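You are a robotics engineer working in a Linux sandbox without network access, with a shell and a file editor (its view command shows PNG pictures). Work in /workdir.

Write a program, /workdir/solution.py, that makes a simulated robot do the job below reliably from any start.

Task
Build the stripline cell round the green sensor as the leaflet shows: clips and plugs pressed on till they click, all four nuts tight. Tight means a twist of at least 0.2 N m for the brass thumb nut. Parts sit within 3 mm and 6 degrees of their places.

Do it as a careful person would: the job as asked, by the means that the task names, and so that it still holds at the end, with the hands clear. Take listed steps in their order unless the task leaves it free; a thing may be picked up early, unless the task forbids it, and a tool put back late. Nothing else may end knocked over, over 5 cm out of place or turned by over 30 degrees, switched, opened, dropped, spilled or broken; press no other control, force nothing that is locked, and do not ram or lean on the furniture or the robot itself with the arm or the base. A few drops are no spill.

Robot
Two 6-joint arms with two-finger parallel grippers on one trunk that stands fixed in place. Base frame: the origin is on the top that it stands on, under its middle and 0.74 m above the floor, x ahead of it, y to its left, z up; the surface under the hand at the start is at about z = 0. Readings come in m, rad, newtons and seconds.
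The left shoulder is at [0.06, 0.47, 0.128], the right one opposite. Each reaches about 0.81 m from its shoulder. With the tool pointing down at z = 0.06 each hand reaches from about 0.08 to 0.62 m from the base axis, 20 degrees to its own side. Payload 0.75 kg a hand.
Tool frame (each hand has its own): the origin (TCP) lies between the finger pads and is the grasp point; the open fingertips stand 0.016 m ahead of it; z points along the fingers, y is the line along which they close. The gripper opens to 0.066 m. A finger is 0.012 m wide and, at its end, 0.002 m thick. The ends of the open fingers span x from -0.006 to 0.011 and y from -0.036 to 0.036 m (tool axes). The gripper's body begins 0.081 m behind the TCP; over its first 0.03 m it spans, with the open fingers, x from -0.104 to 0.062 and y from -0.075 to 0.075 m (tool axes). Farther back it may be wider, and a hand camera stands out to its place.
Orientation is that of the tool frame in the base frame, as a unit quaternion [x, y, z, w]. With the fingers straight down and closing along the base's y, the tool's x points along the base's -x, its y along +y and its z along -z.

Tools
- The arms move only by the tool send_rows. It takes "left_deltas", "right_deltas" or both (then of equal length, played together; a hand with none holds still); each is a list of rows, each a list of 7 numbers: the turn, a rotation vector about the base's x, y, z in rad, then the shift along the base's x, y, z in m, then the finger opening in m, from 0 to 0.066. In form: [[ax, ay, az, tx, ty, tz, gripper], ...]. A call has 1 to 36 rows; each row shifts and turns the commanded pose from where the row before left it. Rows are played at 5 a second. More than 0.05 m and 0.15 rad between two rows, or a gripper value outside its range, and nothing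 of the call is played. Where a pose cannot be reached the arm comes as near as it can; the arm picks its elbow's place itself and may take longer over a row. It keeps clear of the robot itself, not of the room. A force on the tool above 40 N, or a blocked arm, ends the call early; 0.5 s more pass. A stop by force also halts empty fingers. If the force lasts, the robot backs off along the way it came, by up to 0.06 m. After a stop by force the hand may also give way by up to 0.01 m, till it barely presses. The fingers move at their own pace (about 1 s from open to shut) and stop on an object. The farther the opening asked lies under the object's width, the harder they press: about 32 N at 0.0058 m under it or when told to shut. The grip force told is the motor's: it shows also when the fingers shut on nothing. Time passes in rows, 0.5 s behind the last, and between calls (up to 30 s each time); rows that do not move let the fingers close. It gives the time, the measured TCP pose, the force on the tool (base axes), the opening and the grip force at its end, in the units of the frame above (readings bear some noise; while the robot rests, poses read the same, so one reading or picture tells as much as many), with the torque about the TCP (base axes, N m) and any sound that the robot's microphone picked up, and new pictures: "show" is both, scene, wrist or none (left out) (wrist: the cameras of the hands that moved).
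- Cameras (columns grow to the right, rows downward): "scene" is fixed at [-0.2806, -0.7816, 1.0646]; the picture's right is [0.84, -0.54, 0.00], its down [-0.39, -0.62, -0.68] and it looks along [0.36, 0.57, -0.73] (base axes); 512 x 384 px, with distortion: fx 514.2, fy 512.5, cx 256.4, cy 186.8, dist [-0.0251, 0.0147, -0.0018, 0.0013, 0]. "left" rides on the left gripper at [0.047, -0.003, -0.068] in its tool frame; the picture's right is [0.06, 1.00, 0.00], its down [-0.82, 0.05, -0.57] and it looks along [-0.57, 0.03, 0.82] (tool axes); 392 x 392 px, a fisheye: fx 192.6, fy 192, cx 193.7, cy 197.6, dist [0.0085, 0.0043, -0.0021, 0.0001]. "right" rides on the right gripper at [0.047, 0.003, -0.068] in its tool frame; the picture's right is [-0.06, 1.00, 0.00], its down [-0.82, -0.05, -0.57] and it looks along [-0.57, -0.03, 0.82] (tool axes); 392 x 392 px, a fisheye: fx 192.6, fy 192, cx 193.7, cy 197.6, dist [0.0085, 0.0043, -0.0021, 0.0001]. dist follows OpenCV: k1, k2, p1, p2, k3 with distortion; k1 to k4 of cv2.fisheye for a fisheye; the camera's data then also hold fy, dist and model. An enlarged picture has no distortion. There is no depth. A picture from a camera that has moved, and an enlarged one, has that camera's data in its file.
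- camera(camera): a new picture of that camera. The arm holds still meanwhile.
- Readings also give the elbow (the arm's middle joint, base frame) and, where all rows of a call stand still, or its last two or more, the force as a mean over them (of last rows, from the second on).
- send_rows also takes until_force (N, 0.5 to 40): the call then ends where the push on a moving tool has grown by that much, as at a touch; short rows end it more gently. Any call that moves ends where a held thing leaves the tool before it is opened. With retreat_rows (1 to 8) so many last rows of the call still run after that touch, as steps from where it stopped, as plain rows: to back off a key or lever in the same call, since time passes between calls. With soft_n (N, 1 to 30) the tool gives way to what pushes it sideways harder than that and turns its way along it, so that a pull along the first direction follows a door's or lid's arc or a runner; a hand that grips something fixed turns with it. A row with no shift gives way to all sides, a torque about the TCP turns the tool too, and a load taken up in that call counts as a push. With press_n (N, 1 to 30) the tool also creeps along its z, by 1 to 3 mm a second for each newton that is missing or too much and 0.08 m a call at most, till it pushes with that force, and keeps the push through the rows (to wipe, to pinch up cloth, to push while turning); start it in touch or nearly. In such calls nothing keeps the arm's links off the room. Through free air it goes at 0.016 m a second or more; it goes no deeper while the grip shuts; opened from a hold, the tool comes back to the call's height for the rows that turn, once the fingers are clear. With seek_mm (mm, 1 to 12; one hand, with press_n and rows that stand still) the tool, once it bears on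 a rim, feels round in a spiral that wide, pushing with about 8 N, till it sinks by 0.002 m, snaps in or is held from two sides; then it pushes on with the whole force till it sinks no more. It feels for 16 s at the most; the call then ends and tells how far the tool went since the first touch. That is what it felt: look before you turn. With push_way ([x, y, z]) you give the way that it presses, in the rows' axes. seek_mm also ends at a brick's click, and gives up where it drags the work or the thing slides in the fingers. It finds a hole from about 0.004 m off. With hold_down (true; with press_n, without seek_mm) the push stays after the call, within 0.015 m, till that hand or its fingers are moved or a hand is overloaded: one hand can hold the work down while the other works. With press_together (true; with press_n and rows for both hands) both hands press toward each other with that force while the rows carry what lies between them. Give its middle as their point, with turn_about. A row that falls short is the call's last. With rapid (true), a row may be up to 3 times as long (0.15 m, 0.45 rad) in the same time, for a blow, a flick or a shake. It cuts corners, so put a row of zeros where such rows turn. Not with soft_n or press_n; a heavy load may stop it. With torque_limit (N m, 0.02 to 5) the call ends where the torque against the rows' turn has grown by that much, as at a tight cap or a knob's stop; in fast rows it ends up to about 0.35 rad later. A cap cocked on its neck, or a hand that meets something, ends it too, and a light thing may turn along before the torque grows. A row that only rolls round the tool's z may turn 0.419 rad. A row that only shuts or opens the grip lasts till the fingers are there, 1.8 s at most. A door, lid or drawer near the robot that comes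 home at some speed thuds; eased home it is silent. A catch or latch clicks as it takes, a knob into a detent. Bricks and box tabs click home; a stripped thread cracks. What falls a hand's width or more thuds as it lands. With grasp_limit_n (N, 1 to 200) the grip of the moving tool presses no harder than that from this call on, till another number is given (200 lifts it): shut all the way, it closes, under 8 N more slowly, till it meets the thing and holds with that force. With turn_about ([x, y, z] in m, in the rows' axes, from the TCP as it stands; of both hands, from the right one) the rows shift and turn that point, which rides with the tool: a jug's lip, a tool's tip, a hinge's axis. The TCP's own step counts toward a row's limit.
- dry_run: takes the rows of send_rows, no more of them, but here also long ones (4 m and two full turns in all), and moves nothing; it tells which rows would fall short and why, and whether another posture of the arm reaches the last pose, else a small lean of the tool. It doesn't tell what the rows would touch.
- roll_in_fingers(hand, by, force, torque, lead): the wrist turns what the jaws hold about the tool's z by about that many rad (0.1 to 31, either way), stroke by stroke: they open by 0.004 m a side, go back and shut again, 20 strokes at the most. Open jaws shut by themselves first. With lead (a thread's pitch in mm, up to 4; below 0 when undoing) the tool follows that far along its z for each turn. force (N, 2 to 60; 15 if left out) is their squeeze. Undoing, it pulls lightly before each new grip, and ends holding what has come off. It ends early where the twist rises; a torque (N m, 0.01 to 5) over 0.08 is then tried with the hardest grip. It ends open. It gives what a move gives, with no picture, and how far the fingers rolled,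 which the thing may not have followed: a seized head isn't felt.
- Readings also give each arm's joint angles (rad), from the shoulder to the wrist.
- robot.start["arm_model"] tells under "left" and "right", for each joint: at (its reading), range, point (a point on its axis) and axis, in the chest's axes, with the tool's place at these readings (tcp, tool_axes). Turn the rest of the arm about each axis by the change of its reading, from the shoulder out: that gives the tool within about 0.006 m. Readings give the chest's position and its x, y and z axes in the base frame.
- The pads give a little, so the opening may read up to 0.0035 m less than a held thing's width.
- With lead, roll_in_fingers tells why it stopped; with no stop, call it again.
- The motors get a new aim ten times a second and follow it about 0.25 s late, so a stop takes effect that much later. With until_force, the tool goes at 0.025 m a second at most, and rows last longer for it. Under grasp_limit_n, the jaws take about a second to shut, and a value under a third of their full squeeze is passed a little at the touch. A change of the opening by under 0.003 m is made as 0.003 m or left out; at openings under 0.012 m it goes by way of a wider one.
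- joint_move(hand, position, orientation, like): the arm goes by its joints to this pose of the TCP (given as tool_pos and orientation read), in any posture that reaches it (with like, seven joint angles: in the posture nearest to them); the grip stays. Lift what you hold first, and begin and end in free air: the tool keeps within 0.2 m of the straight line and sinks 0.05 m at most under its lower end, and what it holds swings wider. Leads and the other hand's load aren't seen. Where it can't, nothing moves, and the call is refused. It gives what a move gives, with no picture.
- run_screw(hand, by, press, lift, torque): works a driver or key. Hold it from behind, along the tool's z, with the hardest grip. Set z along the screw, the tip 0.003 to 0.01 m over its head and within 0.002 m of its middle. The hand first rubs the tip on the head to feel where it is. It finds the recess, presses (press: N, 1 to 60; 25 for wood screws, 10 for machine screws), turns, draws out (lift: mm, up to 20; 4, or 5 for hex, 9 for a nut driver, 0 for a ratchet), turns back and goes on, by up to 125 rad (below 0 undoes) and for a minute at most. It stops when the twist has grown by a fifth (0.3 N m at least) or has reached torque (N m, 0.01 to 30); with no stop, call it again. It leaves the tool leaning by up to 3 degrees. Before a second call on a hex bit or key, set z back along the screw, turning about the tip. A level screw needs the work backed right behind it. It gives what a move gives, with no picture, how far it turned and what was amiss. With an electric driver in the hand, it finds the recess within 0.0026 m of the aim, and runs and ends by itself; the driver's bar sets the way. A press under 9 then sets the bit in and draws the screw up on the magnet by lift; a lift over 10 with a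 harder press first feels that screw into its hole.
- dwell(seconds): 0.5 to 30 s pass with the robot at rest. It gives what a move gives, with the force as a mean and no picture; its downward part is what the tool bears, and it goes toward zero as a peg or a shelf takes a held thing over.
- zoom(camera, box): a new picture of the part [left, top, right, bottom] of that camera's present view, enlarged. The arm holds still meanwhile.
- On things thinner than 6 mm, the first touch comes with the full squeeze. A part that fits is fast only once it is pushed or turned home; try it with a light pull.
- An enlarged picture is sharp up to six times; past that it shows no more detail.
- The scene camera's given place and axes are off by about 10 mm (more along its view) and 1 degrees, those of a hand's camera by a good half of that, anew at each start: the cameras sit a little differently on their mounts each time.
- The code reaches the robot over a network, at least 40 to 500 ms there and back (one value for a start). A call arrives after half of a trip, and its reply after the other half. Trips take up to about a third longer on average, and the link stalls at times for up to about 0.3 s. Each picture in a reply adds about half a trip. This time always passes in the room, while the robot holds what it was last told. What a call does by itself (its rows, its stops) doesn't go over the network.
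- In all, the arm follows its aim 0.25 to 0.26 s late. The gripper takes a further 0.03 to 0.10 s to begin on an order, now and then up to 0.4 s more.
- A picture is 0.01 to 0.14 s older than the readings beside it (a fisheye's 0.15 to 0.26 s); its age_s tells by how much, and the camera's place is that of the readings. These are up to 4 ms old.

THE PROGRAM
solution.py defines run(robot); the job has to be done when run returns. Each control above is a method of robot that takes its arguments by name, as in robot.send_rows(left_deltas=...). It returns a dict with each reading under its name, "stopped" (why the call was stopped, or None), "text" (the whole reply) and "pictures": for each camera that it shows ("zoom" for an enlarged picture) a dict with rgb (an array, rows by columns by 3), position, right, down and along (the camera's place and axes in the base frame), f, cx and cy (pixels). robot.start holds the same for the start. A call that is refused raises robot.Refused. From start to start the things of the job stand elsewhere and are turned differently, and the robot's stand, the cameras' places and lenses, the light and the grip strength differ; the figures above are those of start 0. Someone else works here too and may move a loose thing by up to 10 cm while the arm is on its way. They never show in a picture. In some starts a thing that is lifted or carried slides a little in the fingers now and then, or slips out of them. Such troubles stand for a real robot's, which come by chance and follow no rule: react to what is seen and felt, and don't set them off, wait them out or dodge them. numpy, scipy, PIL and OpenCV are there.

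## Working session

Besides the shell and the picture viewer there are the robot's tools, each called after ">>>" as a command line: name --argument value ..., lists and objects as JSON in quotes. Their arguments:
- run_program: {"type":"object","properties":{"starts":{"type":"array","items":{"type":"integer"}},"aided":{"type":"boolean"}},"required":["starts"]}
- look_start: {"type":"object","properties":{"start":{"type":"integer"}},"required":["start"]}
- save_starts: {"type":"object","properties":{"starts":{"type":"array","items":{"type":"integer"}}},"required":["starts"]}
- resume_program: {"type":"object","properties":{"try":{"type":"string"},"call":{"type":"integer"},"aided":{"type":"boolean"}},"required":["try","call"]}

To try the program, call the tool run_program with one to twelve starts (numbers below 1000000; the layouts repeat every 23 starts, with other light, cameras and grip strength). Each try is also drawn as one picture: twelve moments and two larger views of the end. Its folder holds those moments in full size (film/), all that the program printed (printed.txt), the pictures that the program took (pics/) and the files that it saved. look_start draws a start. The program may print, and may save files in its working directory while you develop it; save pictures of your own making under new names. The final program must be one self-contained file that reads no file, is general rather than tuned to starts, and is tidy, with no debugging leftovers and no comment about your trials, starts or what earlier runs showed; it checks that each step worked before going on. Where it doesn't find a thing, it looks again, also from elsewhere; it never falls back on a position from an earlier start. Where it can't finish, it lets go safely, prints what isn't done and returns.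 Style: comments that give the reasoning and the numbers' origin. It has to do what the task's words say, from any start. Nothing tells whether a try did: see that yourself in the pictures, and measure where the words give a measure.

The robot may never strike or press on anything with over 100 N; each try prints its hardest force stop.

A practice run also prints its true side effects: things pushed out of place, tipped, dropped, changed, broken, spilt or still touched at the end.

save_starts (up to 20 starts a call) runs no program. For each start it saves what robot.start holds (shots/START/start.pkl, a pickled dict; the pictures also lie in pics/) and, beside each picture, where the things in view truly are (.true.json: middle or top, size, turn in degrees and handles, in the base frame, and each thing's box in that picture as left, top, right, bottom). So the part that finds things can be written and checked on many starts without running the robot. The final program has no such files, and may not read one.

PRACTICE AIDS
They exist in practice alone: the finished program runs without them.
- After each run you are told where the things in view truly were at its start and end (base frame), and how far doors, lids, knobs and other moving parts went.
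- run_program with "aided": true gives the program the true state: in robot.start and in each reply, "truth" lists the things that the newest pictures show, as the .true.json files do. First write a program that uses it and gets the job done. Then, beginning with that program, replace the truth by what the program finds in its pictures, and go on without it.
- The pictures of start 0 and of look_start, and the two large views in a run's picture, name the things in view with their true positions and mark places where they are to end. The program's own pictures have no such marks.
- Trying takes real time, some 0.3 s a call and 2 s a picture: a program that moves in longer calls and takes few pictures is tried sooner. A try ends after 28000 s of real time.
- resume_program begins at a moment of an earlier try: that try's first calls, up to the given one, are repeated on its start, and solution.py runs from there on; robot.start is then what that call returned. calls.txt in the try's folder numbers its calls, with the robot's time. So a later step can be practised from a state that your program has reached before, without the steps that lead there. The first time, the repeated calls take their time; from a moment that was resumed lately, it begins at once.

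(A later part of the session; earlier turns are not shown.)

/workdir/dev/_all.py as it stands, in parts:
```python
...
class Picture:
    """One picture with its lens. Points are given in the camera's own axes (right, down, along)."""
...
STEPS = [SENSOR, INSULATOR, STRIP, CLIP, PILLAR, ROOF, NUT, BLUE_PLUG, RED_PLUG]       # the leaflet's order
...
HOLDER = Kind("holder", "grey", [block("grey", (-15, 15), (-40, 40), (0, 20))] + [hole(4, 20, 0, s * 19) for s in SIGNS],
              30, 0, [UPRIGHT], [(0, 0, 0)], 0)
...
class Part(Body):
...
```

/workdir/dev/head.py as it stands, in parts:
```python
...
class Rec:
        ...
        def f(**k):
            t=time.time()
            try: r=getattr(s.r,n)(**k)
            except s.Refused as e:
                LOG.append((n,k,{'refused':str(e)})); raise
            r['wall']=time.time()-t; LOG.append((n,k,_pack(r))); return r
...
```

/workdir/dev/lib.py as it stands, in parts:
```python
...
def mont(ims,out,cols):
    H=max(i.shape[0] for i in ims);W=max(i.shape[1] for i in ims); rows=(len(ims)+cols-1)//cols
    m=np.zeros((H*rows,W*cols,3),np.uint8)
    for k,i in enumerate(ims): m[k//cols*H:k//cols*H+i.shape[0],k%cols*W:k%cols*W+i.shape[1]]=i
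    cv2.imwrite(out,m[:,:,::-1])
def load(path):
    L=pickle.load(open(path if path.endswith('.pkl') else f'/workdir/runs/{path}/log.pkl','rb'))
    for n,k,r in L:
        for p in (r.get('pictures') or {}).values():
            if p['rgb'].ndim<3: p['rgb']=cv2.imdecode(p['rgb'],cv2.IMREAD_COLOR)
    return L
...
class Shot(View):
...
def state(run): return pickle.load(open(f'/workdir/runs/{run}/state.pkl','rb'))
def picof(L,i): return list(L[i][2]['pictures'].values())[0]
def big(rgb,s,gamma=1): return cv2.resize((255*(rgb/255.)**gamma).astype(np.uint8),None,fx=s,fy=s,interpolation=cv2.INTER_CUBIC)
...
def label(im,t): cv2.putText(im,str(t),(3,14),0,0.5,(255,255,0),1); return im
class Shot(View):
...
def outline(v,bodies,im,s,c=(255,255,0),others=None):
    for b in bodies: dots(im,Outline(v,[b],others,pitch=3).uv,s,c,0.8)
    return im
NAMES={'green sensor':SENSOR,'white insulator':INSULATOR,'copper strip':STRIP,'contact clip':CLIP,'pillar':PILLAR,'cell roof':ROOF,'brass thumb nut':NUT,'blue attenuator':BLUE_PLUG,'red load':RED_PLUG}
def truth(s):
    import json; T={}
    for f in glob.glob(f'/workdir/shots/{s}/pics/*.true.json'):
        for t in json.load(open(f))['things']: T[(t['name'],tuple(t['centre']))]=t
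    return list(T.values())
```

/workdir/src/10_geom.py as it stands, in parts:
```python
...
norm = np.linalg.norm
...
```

>>> run_program --starts '[0,1,5,6,11,13]'

```text
start 0: the program ran to its end; ended at 121 s after 94 calls; force stops 0; side effects: none; picture: runs/012_start0/film.png
truly, at the start (base frame, m): pillar middle [0.289, 0.239, 0.044], turned 175.0 degrees; pillar middle [0.285, 0.188, 0.044], turned 175.0 degrees; pillar middle [0.237, 0.244, 0.044], turned 175.0 degrees; pillar middle [0.233, 0.192, 0.044], turned 175.0 degrees; white insulator middle [0.039, 0.205, 0.017], turned 103.0 degrees; white insulator middle [0.308, 0.131, 0.017], turned -150.0 degrees; green sensor middle [0.3, -0.399, 0.009], turned 24.0 degrees; copper strip middle [0.377, 0.123, 0.013], turned -83.0 degrees; cell roof middle [0.4, -0.018, 0.026], turned -84.0 degrees; brass thumb nut middle [0.055, -0.185, 0.009], turned -105.0 degrees; brass thumb nut middle [-0.076, -0.226, 0.009], turned -40.0 degrees; brass thumb nut middle [0.023, -0.124, 0.009], turned 72.0 degrees; brass thumb nut middle [0.334, -0.255, 0.009], turned -67.0 degrees; contact clip middle [0.343, 0.274, 0.008], turned 41.0 degrees; contact clip middle [0.301, 0.316, 0.008], turned 143.0 degrees; blue attenuator middle [0.419, -0.245, 0.009], turned -146.0 degrees
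truly, at the end (base frame, m): pillar middle [0.289, 0.239, 0.044], turned 175.0 degrees; pillar middle [0.285, 0.188, 0.044], turned 175.0 degrees; pillar middle [0.237, 0.244, 0.044], turned 175.0 degrees; pillar middle [0.233, 0.192, 0.044], turned 175.0 degrees; white insulator middle [0.039, 0.205, 0.017], turned 103.0 degrees; white insulator middle [0.308, 0.131, 0.017], turned -150.0 degrees; green sensor middle [0.3, -0.399, 0.009], turned 24.0 degrees; copper strip middle [0.377, 0.123, 0.013], turned -83.0 degrees; cell roof middle [0.4, -0.018, 0.026], turned -84.0 degrees; brass thumb nut middle [0.055, -0.185, 0.009], turned -105.0 degrees; brass thumb nut middle [-0.076, -0.226, 0.009], turned -40.0 degrees; brass thumb nut middle [0.023, -0.124, 0.009], turned 72.0 degrees; brass thumb nut middle [0.334, -0.255, 0.009], turned -67.0 degrees; contact clip middle [0.343, 0.274, 0.008], turned 41.0 degrees; contact clip middle [0.301, 0.316, 0.008], turned 143.0 degrees; blue attenuator middle [0.419, -0.245, 0.009], turned -146.0 degrees
t 52 117 None 59 [('clip', 1), ('pillar', 3), ('nut', 1)]

start 1: the program ran to its end; ended at 104 s after 82 calls; force stops 0; side effects: none; picture: runs/012_start1/film.png
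truly, at the start (base frame, m): pillar middle [0.386, 0.239, 0.044], turned 175.0 degrees; pillar middle [0.382, 0.187, 0.044], turned 175.0 degrees; pillar middle [0.334, 0.243, 0.044], turned 175.0 degrees; pillar middle [0.33, 0.191, 0.044], turned 175.0 degrees; white insulator middle [0.521, 0.109, 0.017], turned 115.0 degrees; white insulator middle [0.342, 0.344, 0.017], turned 37.0 degrees; green sensor middle [0.067, -0.294, 0.009], turned -16.0 degrees; copper strip middle [0.457, 0.115, 0.013], turned -90.0 degrees; cell roof middle [0.469, -0.118, 0.026], turned -87.0 degrees; brass thumb nut middle [0.412, -0.262, 0.009], turned -84.0 degrees; brass thumb nut middle [0.347, -0.357, 0.009], turned -26.0 degrees; brass thumb nut middle [0.227, -0.226, 0.017], turned 180.0 degrees; brass thumb nut middle [0.479, -0.298, 0.009], turned -114.0 degrees; contact clip middle [0.255, 0.304, 0.008], turned 100.0 degrees; contact clip middle [0.167, 0.324, 0.008], turned 15.0 degrees; blue attenuator middle [0.252, -0.276, 0.033], turned 53.0 degrees
truly, at the end (base frame, m): pillar middle [0.386, 0.239, 0.044], turned 175.0 degrees; pillar middle [0.382, 0.187, 0.044], turned 175.0 degrees; pillar middle [0.334, 0.243, 0.044], turned 175.0 degrees; pillar middle [0.33, 0.191, 0.044], turned 175.0 degrees; white insulator middle [0.521, 0.109, 0.017], turned 115.0 degrees; white insulator middle [0.342, 0.344, 0.017], turned 37.0 degrees; green sensor middle [0.067, -0.294, 0.009], turned -16.0 degrees; copper strip middle [0.457, 0.115, 0.013], turned -90.0 degrees; cell roof middle [0.469, -0.118, 0.026], turned -87.0 degrees; brass thumb nut middle [0.412, -0.262, 0.009], turned -84.0 degrees; brass thumb nut middle [0.347, -0.357, 0.009], turned -26.0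 degrees; brass thumb nut middle [0.227, -0.226, 0.017], turned 180.0 degrees; brass thumb nut middle [0.479, -0.298, 0.009], turned -114.0 degrees; contact clip middle [0.255, 0.304, 0.008], turned 100.0 degrees; contact clip middle [0.167, 0.324, 0.008], turned 15.0 degrees; blue attenuator middle [0.252, -0.276, 0.033], turned 53.0 degrees
t 49 92 None 47 [('pillar', 1), ('blue plug', 1), ('red plug', 1), ('holder', 1)]

start 5: the program crashed; ended at 0 s after 0 calls; force stops 0; side effects: none; picture: runs/012_start5/film.png
truly, at the start (base frame, m): pillar middle [0.358, 0.241, 0.044], turned 177.0 degrees; pillar middle [0.355, 0.189, 0.044], turned 177.0 degrees; pillar middle [0.306, 0.244, 0.044], turned 177.0 degrees; pillar middle [0.303, 0.192, 0.044], turned 177.0 degrees; white insulator middle [0.446, 0.241, 0.017], turned 63.0 degrees; white insulator middle [0.079, 0.278, 0.017], turned -163.0 degrees; green sensor middle [0.376, -0.427, 0.009], turned 115.0 degrees; copper strip middle [0.466, 0.073, 0.013], turned -90.0 degrees; cell roof middle [0.468, -0.189, 0.025], turned 87.0 degrees; brass thumb nut middle [0.146, -0.16, 0.009], turned 0.0 degrees; brass thumb nut middle [0.179, -0.26, 0.012], turned 84.0 degrees; brass thumb nut middle [0.06, -0.135, 0.009], turned -54.0 degrees; brass thumb nut middle [0.247, -0.336, 0.012], turned 0.0 degrees; contact clip middle [0.39, 0.01, 0.008], turned 85.0 degrees; contact clip middle [0.114, -0.037, 0.008], turned -138.0 degrees; blue attenuator middle [0.099, -0.3, 0.009], turned -96.0 degrees
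truly, at the end (base frame, m): pillar middle [0.358, 0.241, 0.044], turned 177.0 degrees; pillar middle [0.355, 0.189, 0.044], turned 177.0 degrees; pillar middle [0.306, 0.244, 0.044], turned 177.0 degrees; pillar middle [0.303, 0.192, 0.044], turned 177.0 degrees; white insulator middle [0.446, 0.241, 0.017], turned 63.0 degrees; white insulator middle [0.079, 0.278, 0.017], turned -163.0 degrees; green sensor middle [0.376, -0.427, 0.009], turned 115.0 degrees; copper strip middle [0.466, 0.073, 0.013], turned -90.0 degrees; cell roof middle [0.468, -0.189, 0.025], turned 87.0 degrees; brass thumb nut middle [0.146, -0.16, 0.009], turned 0.0 degrees; brass thumb nut middle [0.179, -0.26, 0.012], turned 84.0 degrees; brass thumb nut middle [0.06, -0.135, 0.009], turned -54.0 degrees; brass thumb nut middle [0.247, -0.336, 0.012], turned 0.0 degrees; contact clip middle [0.39, 0.01, 0.008], turned 85.0 degrees; contact clip middle [0.114, -0.037, 0.008], turned -138.0 degrees; blue attenuator middle [0.099, -0.3, 0.009], turned -96.0 degrees
Traceback (most recent call last):
  File "solution.py", line 1522, in run
    V=W.get_bearings(); t1=time.time()
  File "solution.py", line 1474, in get_bearings
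    for view, tool in [pair for arm in self.arms[::-1] for pair in self.calibrate(arm)]:
                                                                   ~~~~~~~~~~~~~~^^^^^
  File "solution.py", line 1465, in calibrate
    if not any(sight(np.array([x, y, 0]), 0.28, 0, (0, 0)) for y in (0.03, 0.1, -0.04) for x in (0, -0.08, 0.08)):
           ~~~^^^^^^^^^^^^^^^^^^^^^^^^^^^^^^^^^^^^^^^^^^^^^^^^^^^^^^^^^^^^^^^^^^^^^^^^^^^^^^^^^^^^^^^^^^^^^^^^^^^
  File "solution.py", line 1465, in <genexpr>
    if not any(sight(np.array([x, y, 0]), 0.28, 0, (0, 0)) for y in (0.03, 0.1, -0.04) for x in (0, -0.08, 0.08)):
               ~~~~~^^^^^^^^^^^^^^^^^^^^^^^^^^^^^^^^^^^^^^
  File "solution.py", line 1455, in sight
    view = self.look_from(arm, arm.gaze(apply(self.plate.pose, spot * [1, arm.sign, 1]), distance, axes))
  File "solution.py", line 1448, in look_from
    self.travel(arm, tool)
    ~~~~~~~~~~~^^^^^^^^^^^
  File "solution.py", line 1425, in travel
    self.park(other)
    ~~~~~~~~~^^^^^^^
  File "solution.py", line 1441, in park
    self.go(arm, frame(pointing(0), [0.38, arm.sign * 0.44, 0.24]), rest=0)
    ~~~~~~~^^^^^^^^^^^^^^^^^^^^^^^^^^^^^^^^^^^^^^^^^^^^^^^^^^^^^^^^^^^^^^^^
  File "solution.py", line 1434, in go
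    raise Trouble(f"no free way for the {arm.side} arm")
<run_path>.Trouble: no free way for the left arm

During handling of the above exception, another exception occurred:

Traceback (most recent call last):
  File "solution.py", line 1526, in run
    pickle.dump(dict(errors={a.side:a.bent.errors for a in W.arms},mount={a.side:a.mount for a in W.arms},plate=W.plate.pose,easel=W.bench.easel[0].pose,calls=calls,loose=[(p.kind.name,p.pose,p.trust) for p in W.bench.loose]),open('state.pkl','wb')); save_log()
                                                                                                                                   ~~~~~~~~~~~~~^^^
IndexError: list index out of range

start 6: the program ran to its end; ended at 114 s after 73 calls; force stops 0; side effects: none; picture: runs/012_start6/film.png
truly, at the start (base frame, m): pillar middle [0.379, 0.249, 0.044], turned -177.0 degrees; pillar middle [0.382, 0.198, 0.044], turned -177.0 degrees; pillar middle [0.327, 0.247, 0.044], turned -177.0 degrees; pillar middle [0.33, 0.195, 0.044], turned -177.0 degrees; white insulator middle [0.398, 0.34, 0.017], turned -78.0 degrees; white insulator middle [0.52, 0.018, 0.017], turned -165.0 degrees; green sensor middle [0.426, -0.249, 0.009], turned -101.0 degrees; copper strip middle [0.457, 0.115, 0.013], turned -90.0 degrees; cell roof middle [0.502, 0.156, 0.024], turned 88.0 degrees; brass thumb nut middle [0.496, -0.156, 0.009], turned 24.0 degrees; brass thumb nut middle [0.194, -0.379, 0.009], turned -22.0 degrees; brass thumb nut middle [0.492, -0.319, 0.009], turned 71.0 degrees; brass thumb nut middle [0.183, -0.268, 0.012], turned -103.0 degrees; contact clip middle [0.153, 0.285, 0.008], turned 3.0 degrees; contact clip middle [0.3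, 0.307, 0.008], turned 179.0 degrees; blue attenuator middle [0.119, -0.037, 0.009], turned -159.0 degrees
truly, at the end (base frame, m): pillar middle [0.379, 0.249, 0.044], turned -177.0 degrees; pillar middle [0.382, 0.198, 0.044], turned -177.0 degrees; pillar middle [0.327, 0.247, 0.044], turned -177.0 degrees; pillar middle [0.33, 0.195, 0.044], turned -177.0 degrees; white insulator middle [0.398, 0.34, 0.017], turned -78.0 degrees; white insulator middle [0.52, 0.018, 0.017], turned -165.0 degrees; green sensor middle [0.426, -0.249, 0.009], turned -101.0 degrees; copper strip middle [0.457, 0.115, 0.013], turned -90.0 degrees; cell roof middle [0.502, 0.156, 0.024], turned 88.0 degrees; brass thumb nut middle [0.496, -0.156, 0.009], turned 24.0 degrees; brass thumb nut middle [0.194, -0.379, 0.009], turned -22.0 degrees; brass thumb nut middle [0.492, -0.319, 0.009], turned 71.0 degrees; brass thumb nut middle [0.183, -0.268, 0.012], turned -103.0 degrees; contact clip middle [0.153, 0.285, 0.008], turned 3.0 degrees; contact clip middle [0.3, 0.307, 0.008], turned 179.0 degrees; blue attenuator middle [0.119, -0.037, 0.009], turned -159.0 degrees
t 55 91 None 38 [('strip', 1), ('pillar', 1), ('holder', 1)]

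start 11: the program ran to its end; ended at 110 s after 66 calls; force stops 0; side effects: none; picture: runs/012_start11/film.png
truly, at the start (base frame, m): pillar middle [0.372, 0.266, 0.044], turned -173.0 degrees; pillar middle [0.378, 0.215, 0.044], turned -173.0 degrees; pillar middle [0.32, 0.26, 0.044], turned -173.0 degrees; pillar middle [0.326, 0.209, 0.044], turned -173.0 degrees; white insulator middle [0.59, 0.195, 0.017], turned -78.0 degrees; white insulator middle [0.395, 0.039, 0.017], turned 67.0 degrees; green sensor middle [0.314, -0.373, 0.009], turned -96.0 degrees; copper strip middle [0.457, 0.115, 0.013], turned -90.0 degrees; cell roof middle [0.459, -0.108, 0.026], turned -88.0 degrees; brass thumb nut middle [0.523, -0.306, 0.009], turned -83.0 degrees; brass thumb nut middle [0.158, -0.002, 0.009], turned 34.0 degrees; brass thumb nut middle [0.201, -0.335, 0.012], turned 179.0 degrees; brass thumb nut middle [0.068, -0.186, 0.009], turned -85.0 degrees; contact clip middle [0.235, 0.202, 0.016], turned -56.0 degrees; contact clip middle [0.115, 0.233, 0.008], turned 7.0 degrees; blue attenuator middle [0.049, -0.306, 0.009], turned -20.0 degrees
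truly, at the end (base frame, m): pillar middle [0.372, 0.266, 0.044], turned -173.0 degrees; pillar middle [0.378, 0.215, 0.044], turned -173.0 degrees; pillar middle [0.32, 0.26, 0.044], turned -173.0 degrees; pillar middle [0.326, 0.209, 0.044], turned -173.0 degrees; white insulator middle [0.59, 0.195, 0.017], turned -78.0 degrees; white insulator middle [0.395, 0.039, 0.017], turned 67.0 degrees; green sensor middle [0.314, -0.373, 0.009], turned -96.0 degrees; copper strip middle [0.457, 0.115, 0.013], turned -90.0 degrees; cell roof middle [0.459, -0.108, 0.026], turned -88.0 degrees; brass thumb nut middle [0.523, -0.306, 0.009], turned -83.0 degrees; brass thumb nut middle [0.158, -0.002, 0.009], turned 34.0 degrees; brass thumb nut middle [0.201, -0.335, 0.012], turned 179.0 degrees; brass thumb nut middle [0.068, -0.186, 0.009], turned -85.0 degrees; contact clip middle [0.235, 0.202, 0.016], turned -56.0 degrees; contact clip middle [0.115, 0.233, 0.008], turned 7.0 degrees; blue attenuator middle [0.049, -0.306, 0.009], turned -20.0 degrees
t 52 81 None 31 [('clip', 1), ('nut', 1), ('holder', 1)]

start 13: the program ran to its end; ended at 122 s after 97 calls; force stops 0; side effects: none; picture: runs/012_start13/film.png
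truly, at the start (base frame, m): pillar middle [0.363, 0.301, 0.044], turned -162.0 degrees; pillar middle [0.378, 0.251, 0.044], turned -162.0 degrees; pillar middle [0.313, 0.285, 0.044], turned -162.0 degrees; pillar middle [0.329, 0.236, 0.044], turned -162.0 degrees; white insulator middle [0.531, 0.127, 0.017], turned 76.0 degrees; white insulator middle [0.068, 0.224, 0.017], turned 32.0 degrees; green sensor middle [0.072, -0.327, 0.009], turned -89.0 degrees; copper strip middle [0.457, 0.115, 0.013], turned -90.0 degrees; cell roof middle [0.478, -0.075, 0.023], turned 178.0 degrees; brass thumb nut middle [0.114, -0.195, 0.009], turned 111.0 degrees; brass thumb nut middle [0.374, -0.391, 0.009], turned -143.0 degrees; brass thumb nut middle [0.299, -0.361, 0.009], turned -11.0 degrees; brass thumb nut middle [0.214, -0.399, 0.009], turned -2.0 degrees; contact clip middle [0.254, 0.31, 0.008], turned 23.0 degrees; contact clip middle [0.06, 0.061, 0.008], turned 102.0 degrees; blue attenuator middle [0.465, -0.315, 0.009], turned -89.0 degrees
truly, at the end (base frame, m): pillar middle [0.363, 0.301, 0.044], turned -162.0 degrees; pillar middle [0.378, 0.251, 0.044], turned -162.0 degrees; pillar middle [0.313, 0.285, 0.044], turned -162.0 degrees; pillar middle [0.329, 0.236, 0.044], turned -162.0 degrees; white insulator middle [0.531, 0.127, 0.017], turned 76.0 degrees; white insulator middle [0.068, 0.224, 0.017], turned 32.0 degrees; green sensor middle [0.072, -0.327, 0.009], turned -89.0 degrees; copper strip middle [0.457, 0.115, 0.013], turned -90.0 degrees; cell roof middle [0.478, -0.075, 0.023], turned 178.0 degrees; brass thumb nut middle [0.114, -0.195, 0.009], turned 111.0 degrees; brass thumb nut middle [0.374, -0.391, 0.009], turned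 -143.0 degrees; brass thumb nut middle [0.299, -0.361, 0.009], turned -11.0 degrees; brass thumb nut middle [0.214, -0.399, 0.009], turned -2.0 degrees; contact clip middle [0.254, 0.31, 0.008], turned 23.0 degrees; contact clip middle [0.06, 0.061, 0.008], turned 102.0 degrees; blue attenuator middle [0.465, -0.315, 0.009], turned -89.0 degrees
t 51 121 None 62 [('pillar', 4)]
```

```bash
cd /workdir/dev; cat >> lib.py <<'E'
KIND={k.name:k for k in STEPS+[HOLDER]}
def nearest_truth(T,name,mid): return min([norm(mid[:2]-t['centre'][:2]) for t in T if NAMES[t['name']].name==name]+[1])
E
cat > t11.py <<'E'
from lib import *
for s in range(20):
    st=pickle.load(open(f'../shots/{s}/start.pkl','rb'))
    print(s,[ (np.round(st[h+'_tool_pos'],2).tolist(),np.round(st[h+'_joint angles'][:2],2).tolist()) for h in('left','right')]) if s in(2,5,7,8,9,12,15,18) else 0
ims=[]
for s in(0,1,6,11,13):
    run=f'012_start{s}'; L=load(run); S=state(run); T=truth(s); fp=0
    for i,tool,mount,th,name,gp,gt,oth,res in S['calls']:
        v=Shot(picof(L,i),tool,mount,0.066,th); g=Part(KIND[name],gp); p=Part(KIND[name],res[0]) if res else g
        true=nearest_truth(T,name,p.middle)<0.015 or name in('red plug',)
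        ok=bool(res) and res[1]>0.5 and res[2]>0.7
        if true!=ok and name!='holder' or (name=='holder' and res and res[1]>0.42):
            ims.append(label(outline(v,[p],big(v.rgb,0.55),0.55),f"{s}:{i} {name[:4]} {gt:.2f} "+(f"{res[1]:.2f} {res[2]:.1f}" if res else '')+('' if true else '!')))
        fp+=not true
    print(s,fp,len(S['calls']))
print(len(ims)); mont(ims[:60],'../tmp/a.png',10)
E
python t11.py
```

```text
2 [([0.4, 0.47, 0.24], [0.0, -0.07]), ([0.32, -0.27, 0.25], [0.66, -0.09])]
5 [([0.29, -0.01, 0.21], [1.13, 0.84]), ([0.37, -0.35, 0.27], [0.38, -0.06])]
7 [([0.35, 0.05, 0.21], [0.96, 0.6]), ([0.3, -0.19, 0.27], [0.87, 0.07])]
8 [([0.35, 0.04, 0.21], [0.97, 0.66]), ([0.29, -0.2, 0.29], [0.86, 0.02])]
9 [([0.35, 0.07, 0.21], [0.96, 0.54]), ([0.35, -0.24, 0.24], [0.69, 0.05])]
12 [([0.34, 0.09, 0.21], [0.94, 0.45]), ([0.36, -0.22, 0.23], [0.71, 0.12])]
15 [([0.29, -0.0, 0.21], [1.12, 0.74]), ([0.26, -0.41, 0.28], [0.31, -0.45])]
18 [([0.29, -0.01, 0.21], [1.13, 0.82]), ([0.32, -0.27, 0.3], [0.66, -0.06])]
0 38 59
1 29 47
6 16 38
11 14 31
13 42 62
61
```

View /workdir/tmp/a.png

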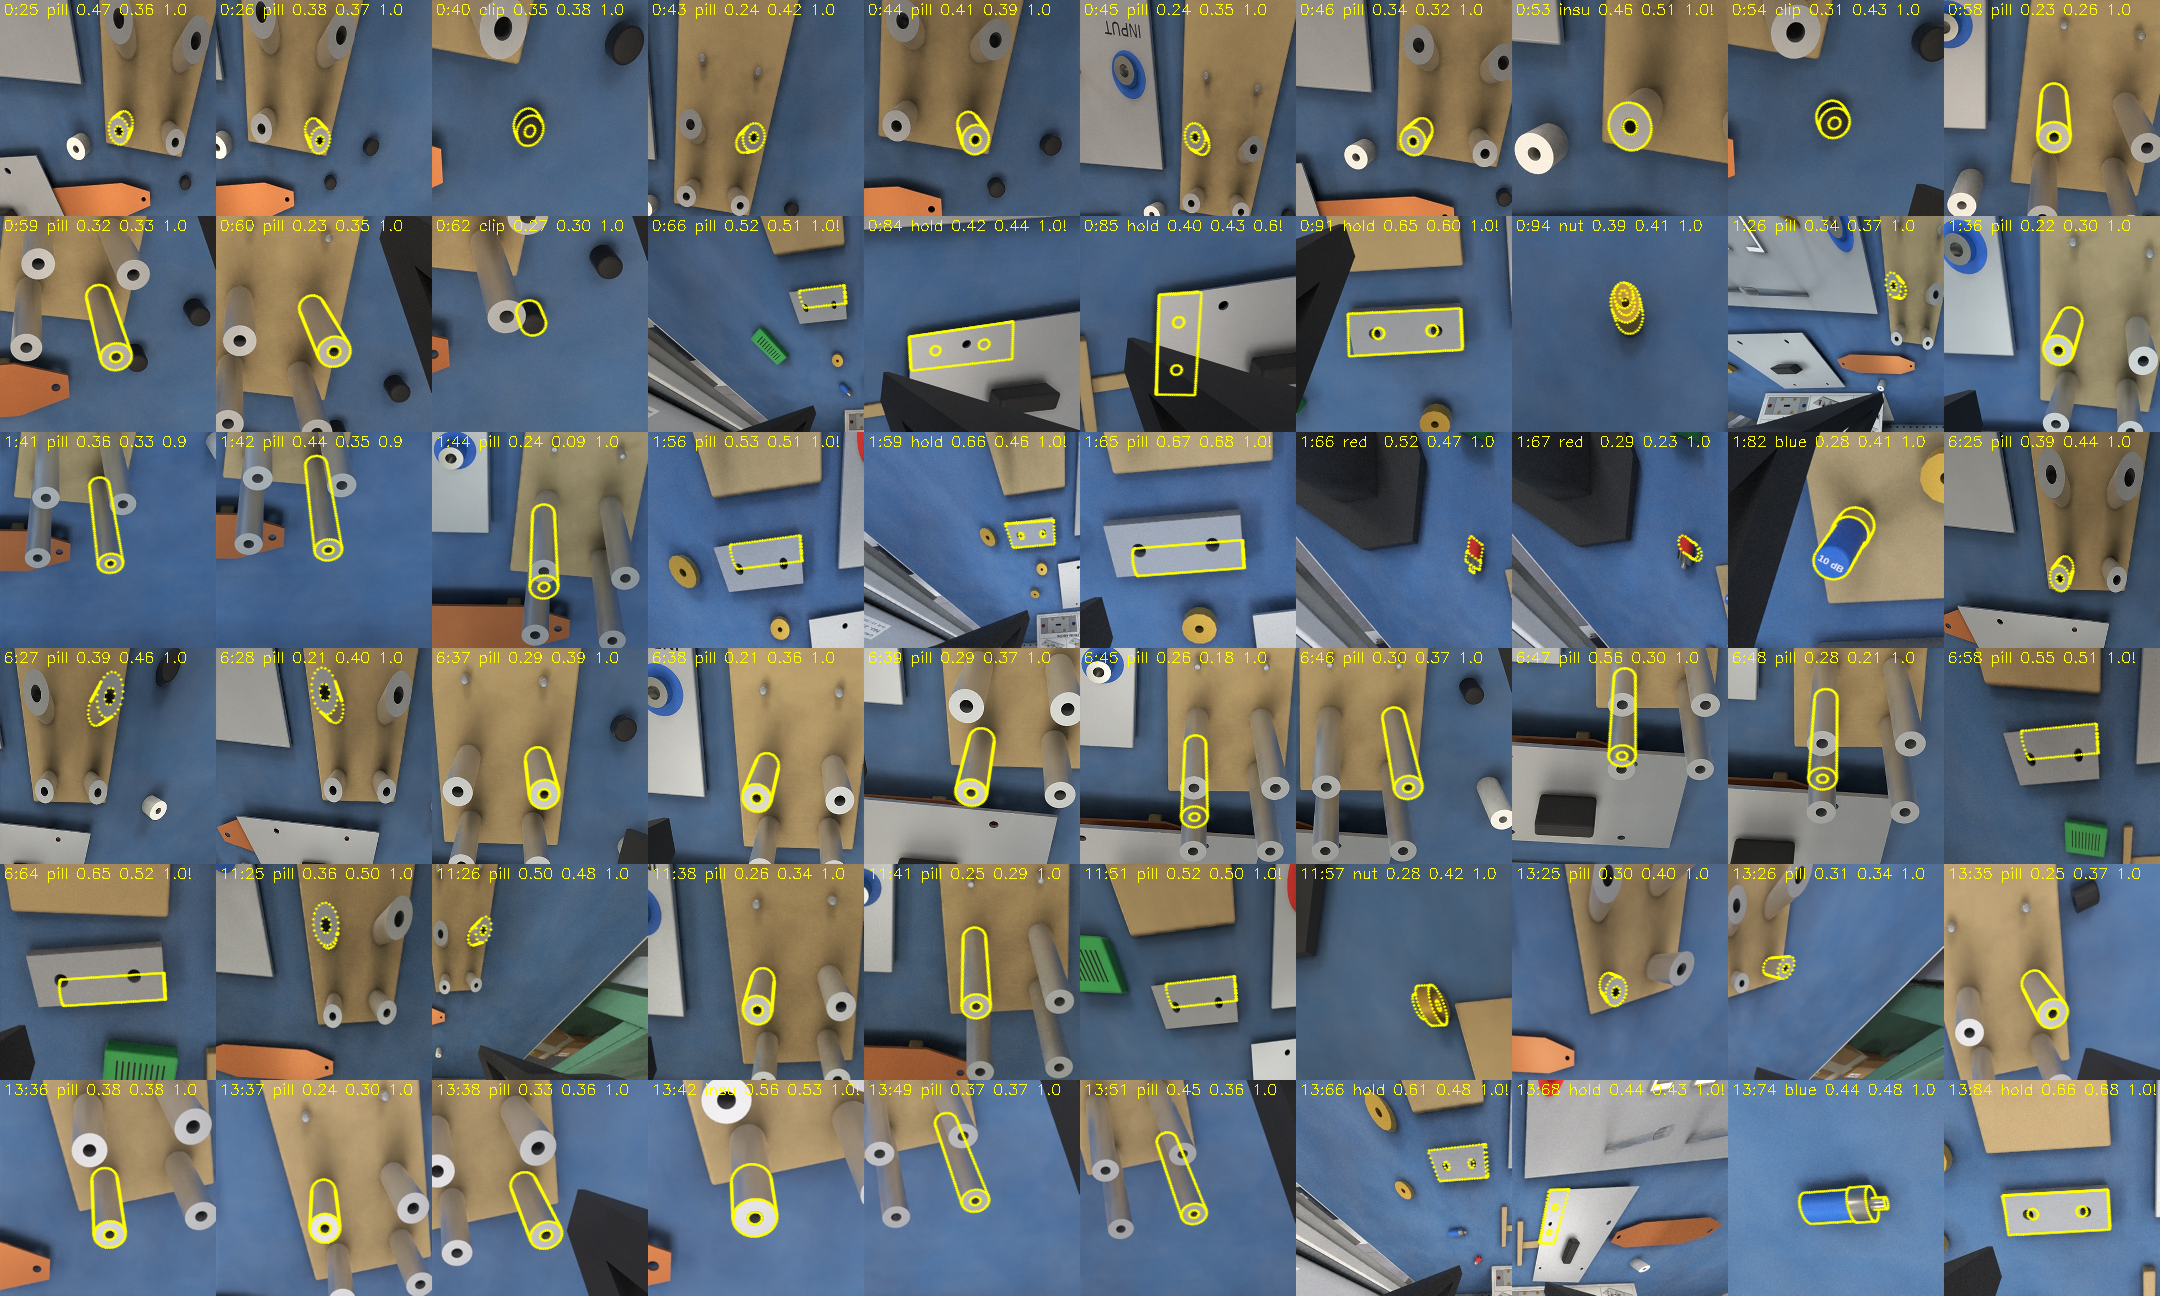

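```bash
cd /workdir/dev; cat > t12.py <<'E'
from lib import *
ims=[]
for s in(0,1,6,11,13):
    run=f'012_start{s}'; L=load(run); S=state(run); o=[]
    for i,(n,k,r) in enumerate(L):
        if n in('camera','zoom') and i in(3,5,7,20,22,24,30,40,60,64,65):
            p=Picture(picof(L,i)); g=p.soft[:,2:]-p.soft[:,:-2]; g=(g[:-2]+g[1:-1]+g[2:])/6; g=norm(g-0.5*g.mean(-1,keepdims=True),axis=-1)
            o.append(f"{n[0]}{k['camera'][0]}{np.median(g[60:200,100:300]):.3f}/{p.rgb.shape[0]}/f{p.f[0]:.0f}")
    print(s,*o)
for s,i in((0,91),(13,84),(1,65),(6,64)):
    run=f'012_start{s}'; L=load(run); S=state(run); c=[c for c in S['calls'] if c[0]==i][0]
    v=Shot(picof(L,i),c[1],c[2],0.066,c[3]); im=big(v.rgb,1.3)
    if c[4]=='holder': outline(v,[Part(HOLDER,c[8][0])],im,1.3); print(c[8][0][:3,3])
    ims.append(im)
mont(ims,'../tmp/a.png',4)
E
python t12.py
```

```text
0 cr0.026/392/f193 cr0.032/392/f193 cr0.031/392/f193 cl0.032/392/f193 cl0.032/392/f193 cl0.036/392/f193 zl0.021/392/f220 zl0.026/392/f705 zl0.029/392/f754 cr0.031/392/f193
1 cr0.038/392/f193 cr0.043/392/f193 cr0.044/392/f193 cl0.027/392/f193 cl0.026/392/f193 cl0.027/392/f193 zl0.015/392/f654 cl0.022/392/f193 zr0.035/392/f759 cr0.048/392/f193 zr0.032/392/f740
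6 cr0.037/392/f193 cr0.043/392/f193 cr0.042/392/f193 cl0.028/392/f193 cl0.028/392/f193 cl0.027/392/f193 zl0.018/392/f549 zl0.028/392/f781 zr0.037/392/f896 zr0.031/392/f772 zr0.049/392/f235
11 cr0.024/392/f193 cr0.031/392/f193 cr0.027/392/f193 cl0.040/392/f193 cl0.040/392/f193 cl0.039/392/f193 zl0.024/392/f229 cl0.036/392/f193 zr0.018/392/f325 zr0.015/392/f685 zr0.014/392/f848
13 cr0.037/392/f193 cr0.043/392/f193 cr0.040/392/f193 cl0.025/392/f193 cl0.024/392/f193 cl0.024/392/f193 zl0.017/392/f452 zl0.021/392/f1034 zr0.038/392/f173 zr0.025/392/f510 zr0.020/392/f807
[ 0.2485 -0.2609  0.0219]
[ 0.3524 -0.2668  0.0223]
```

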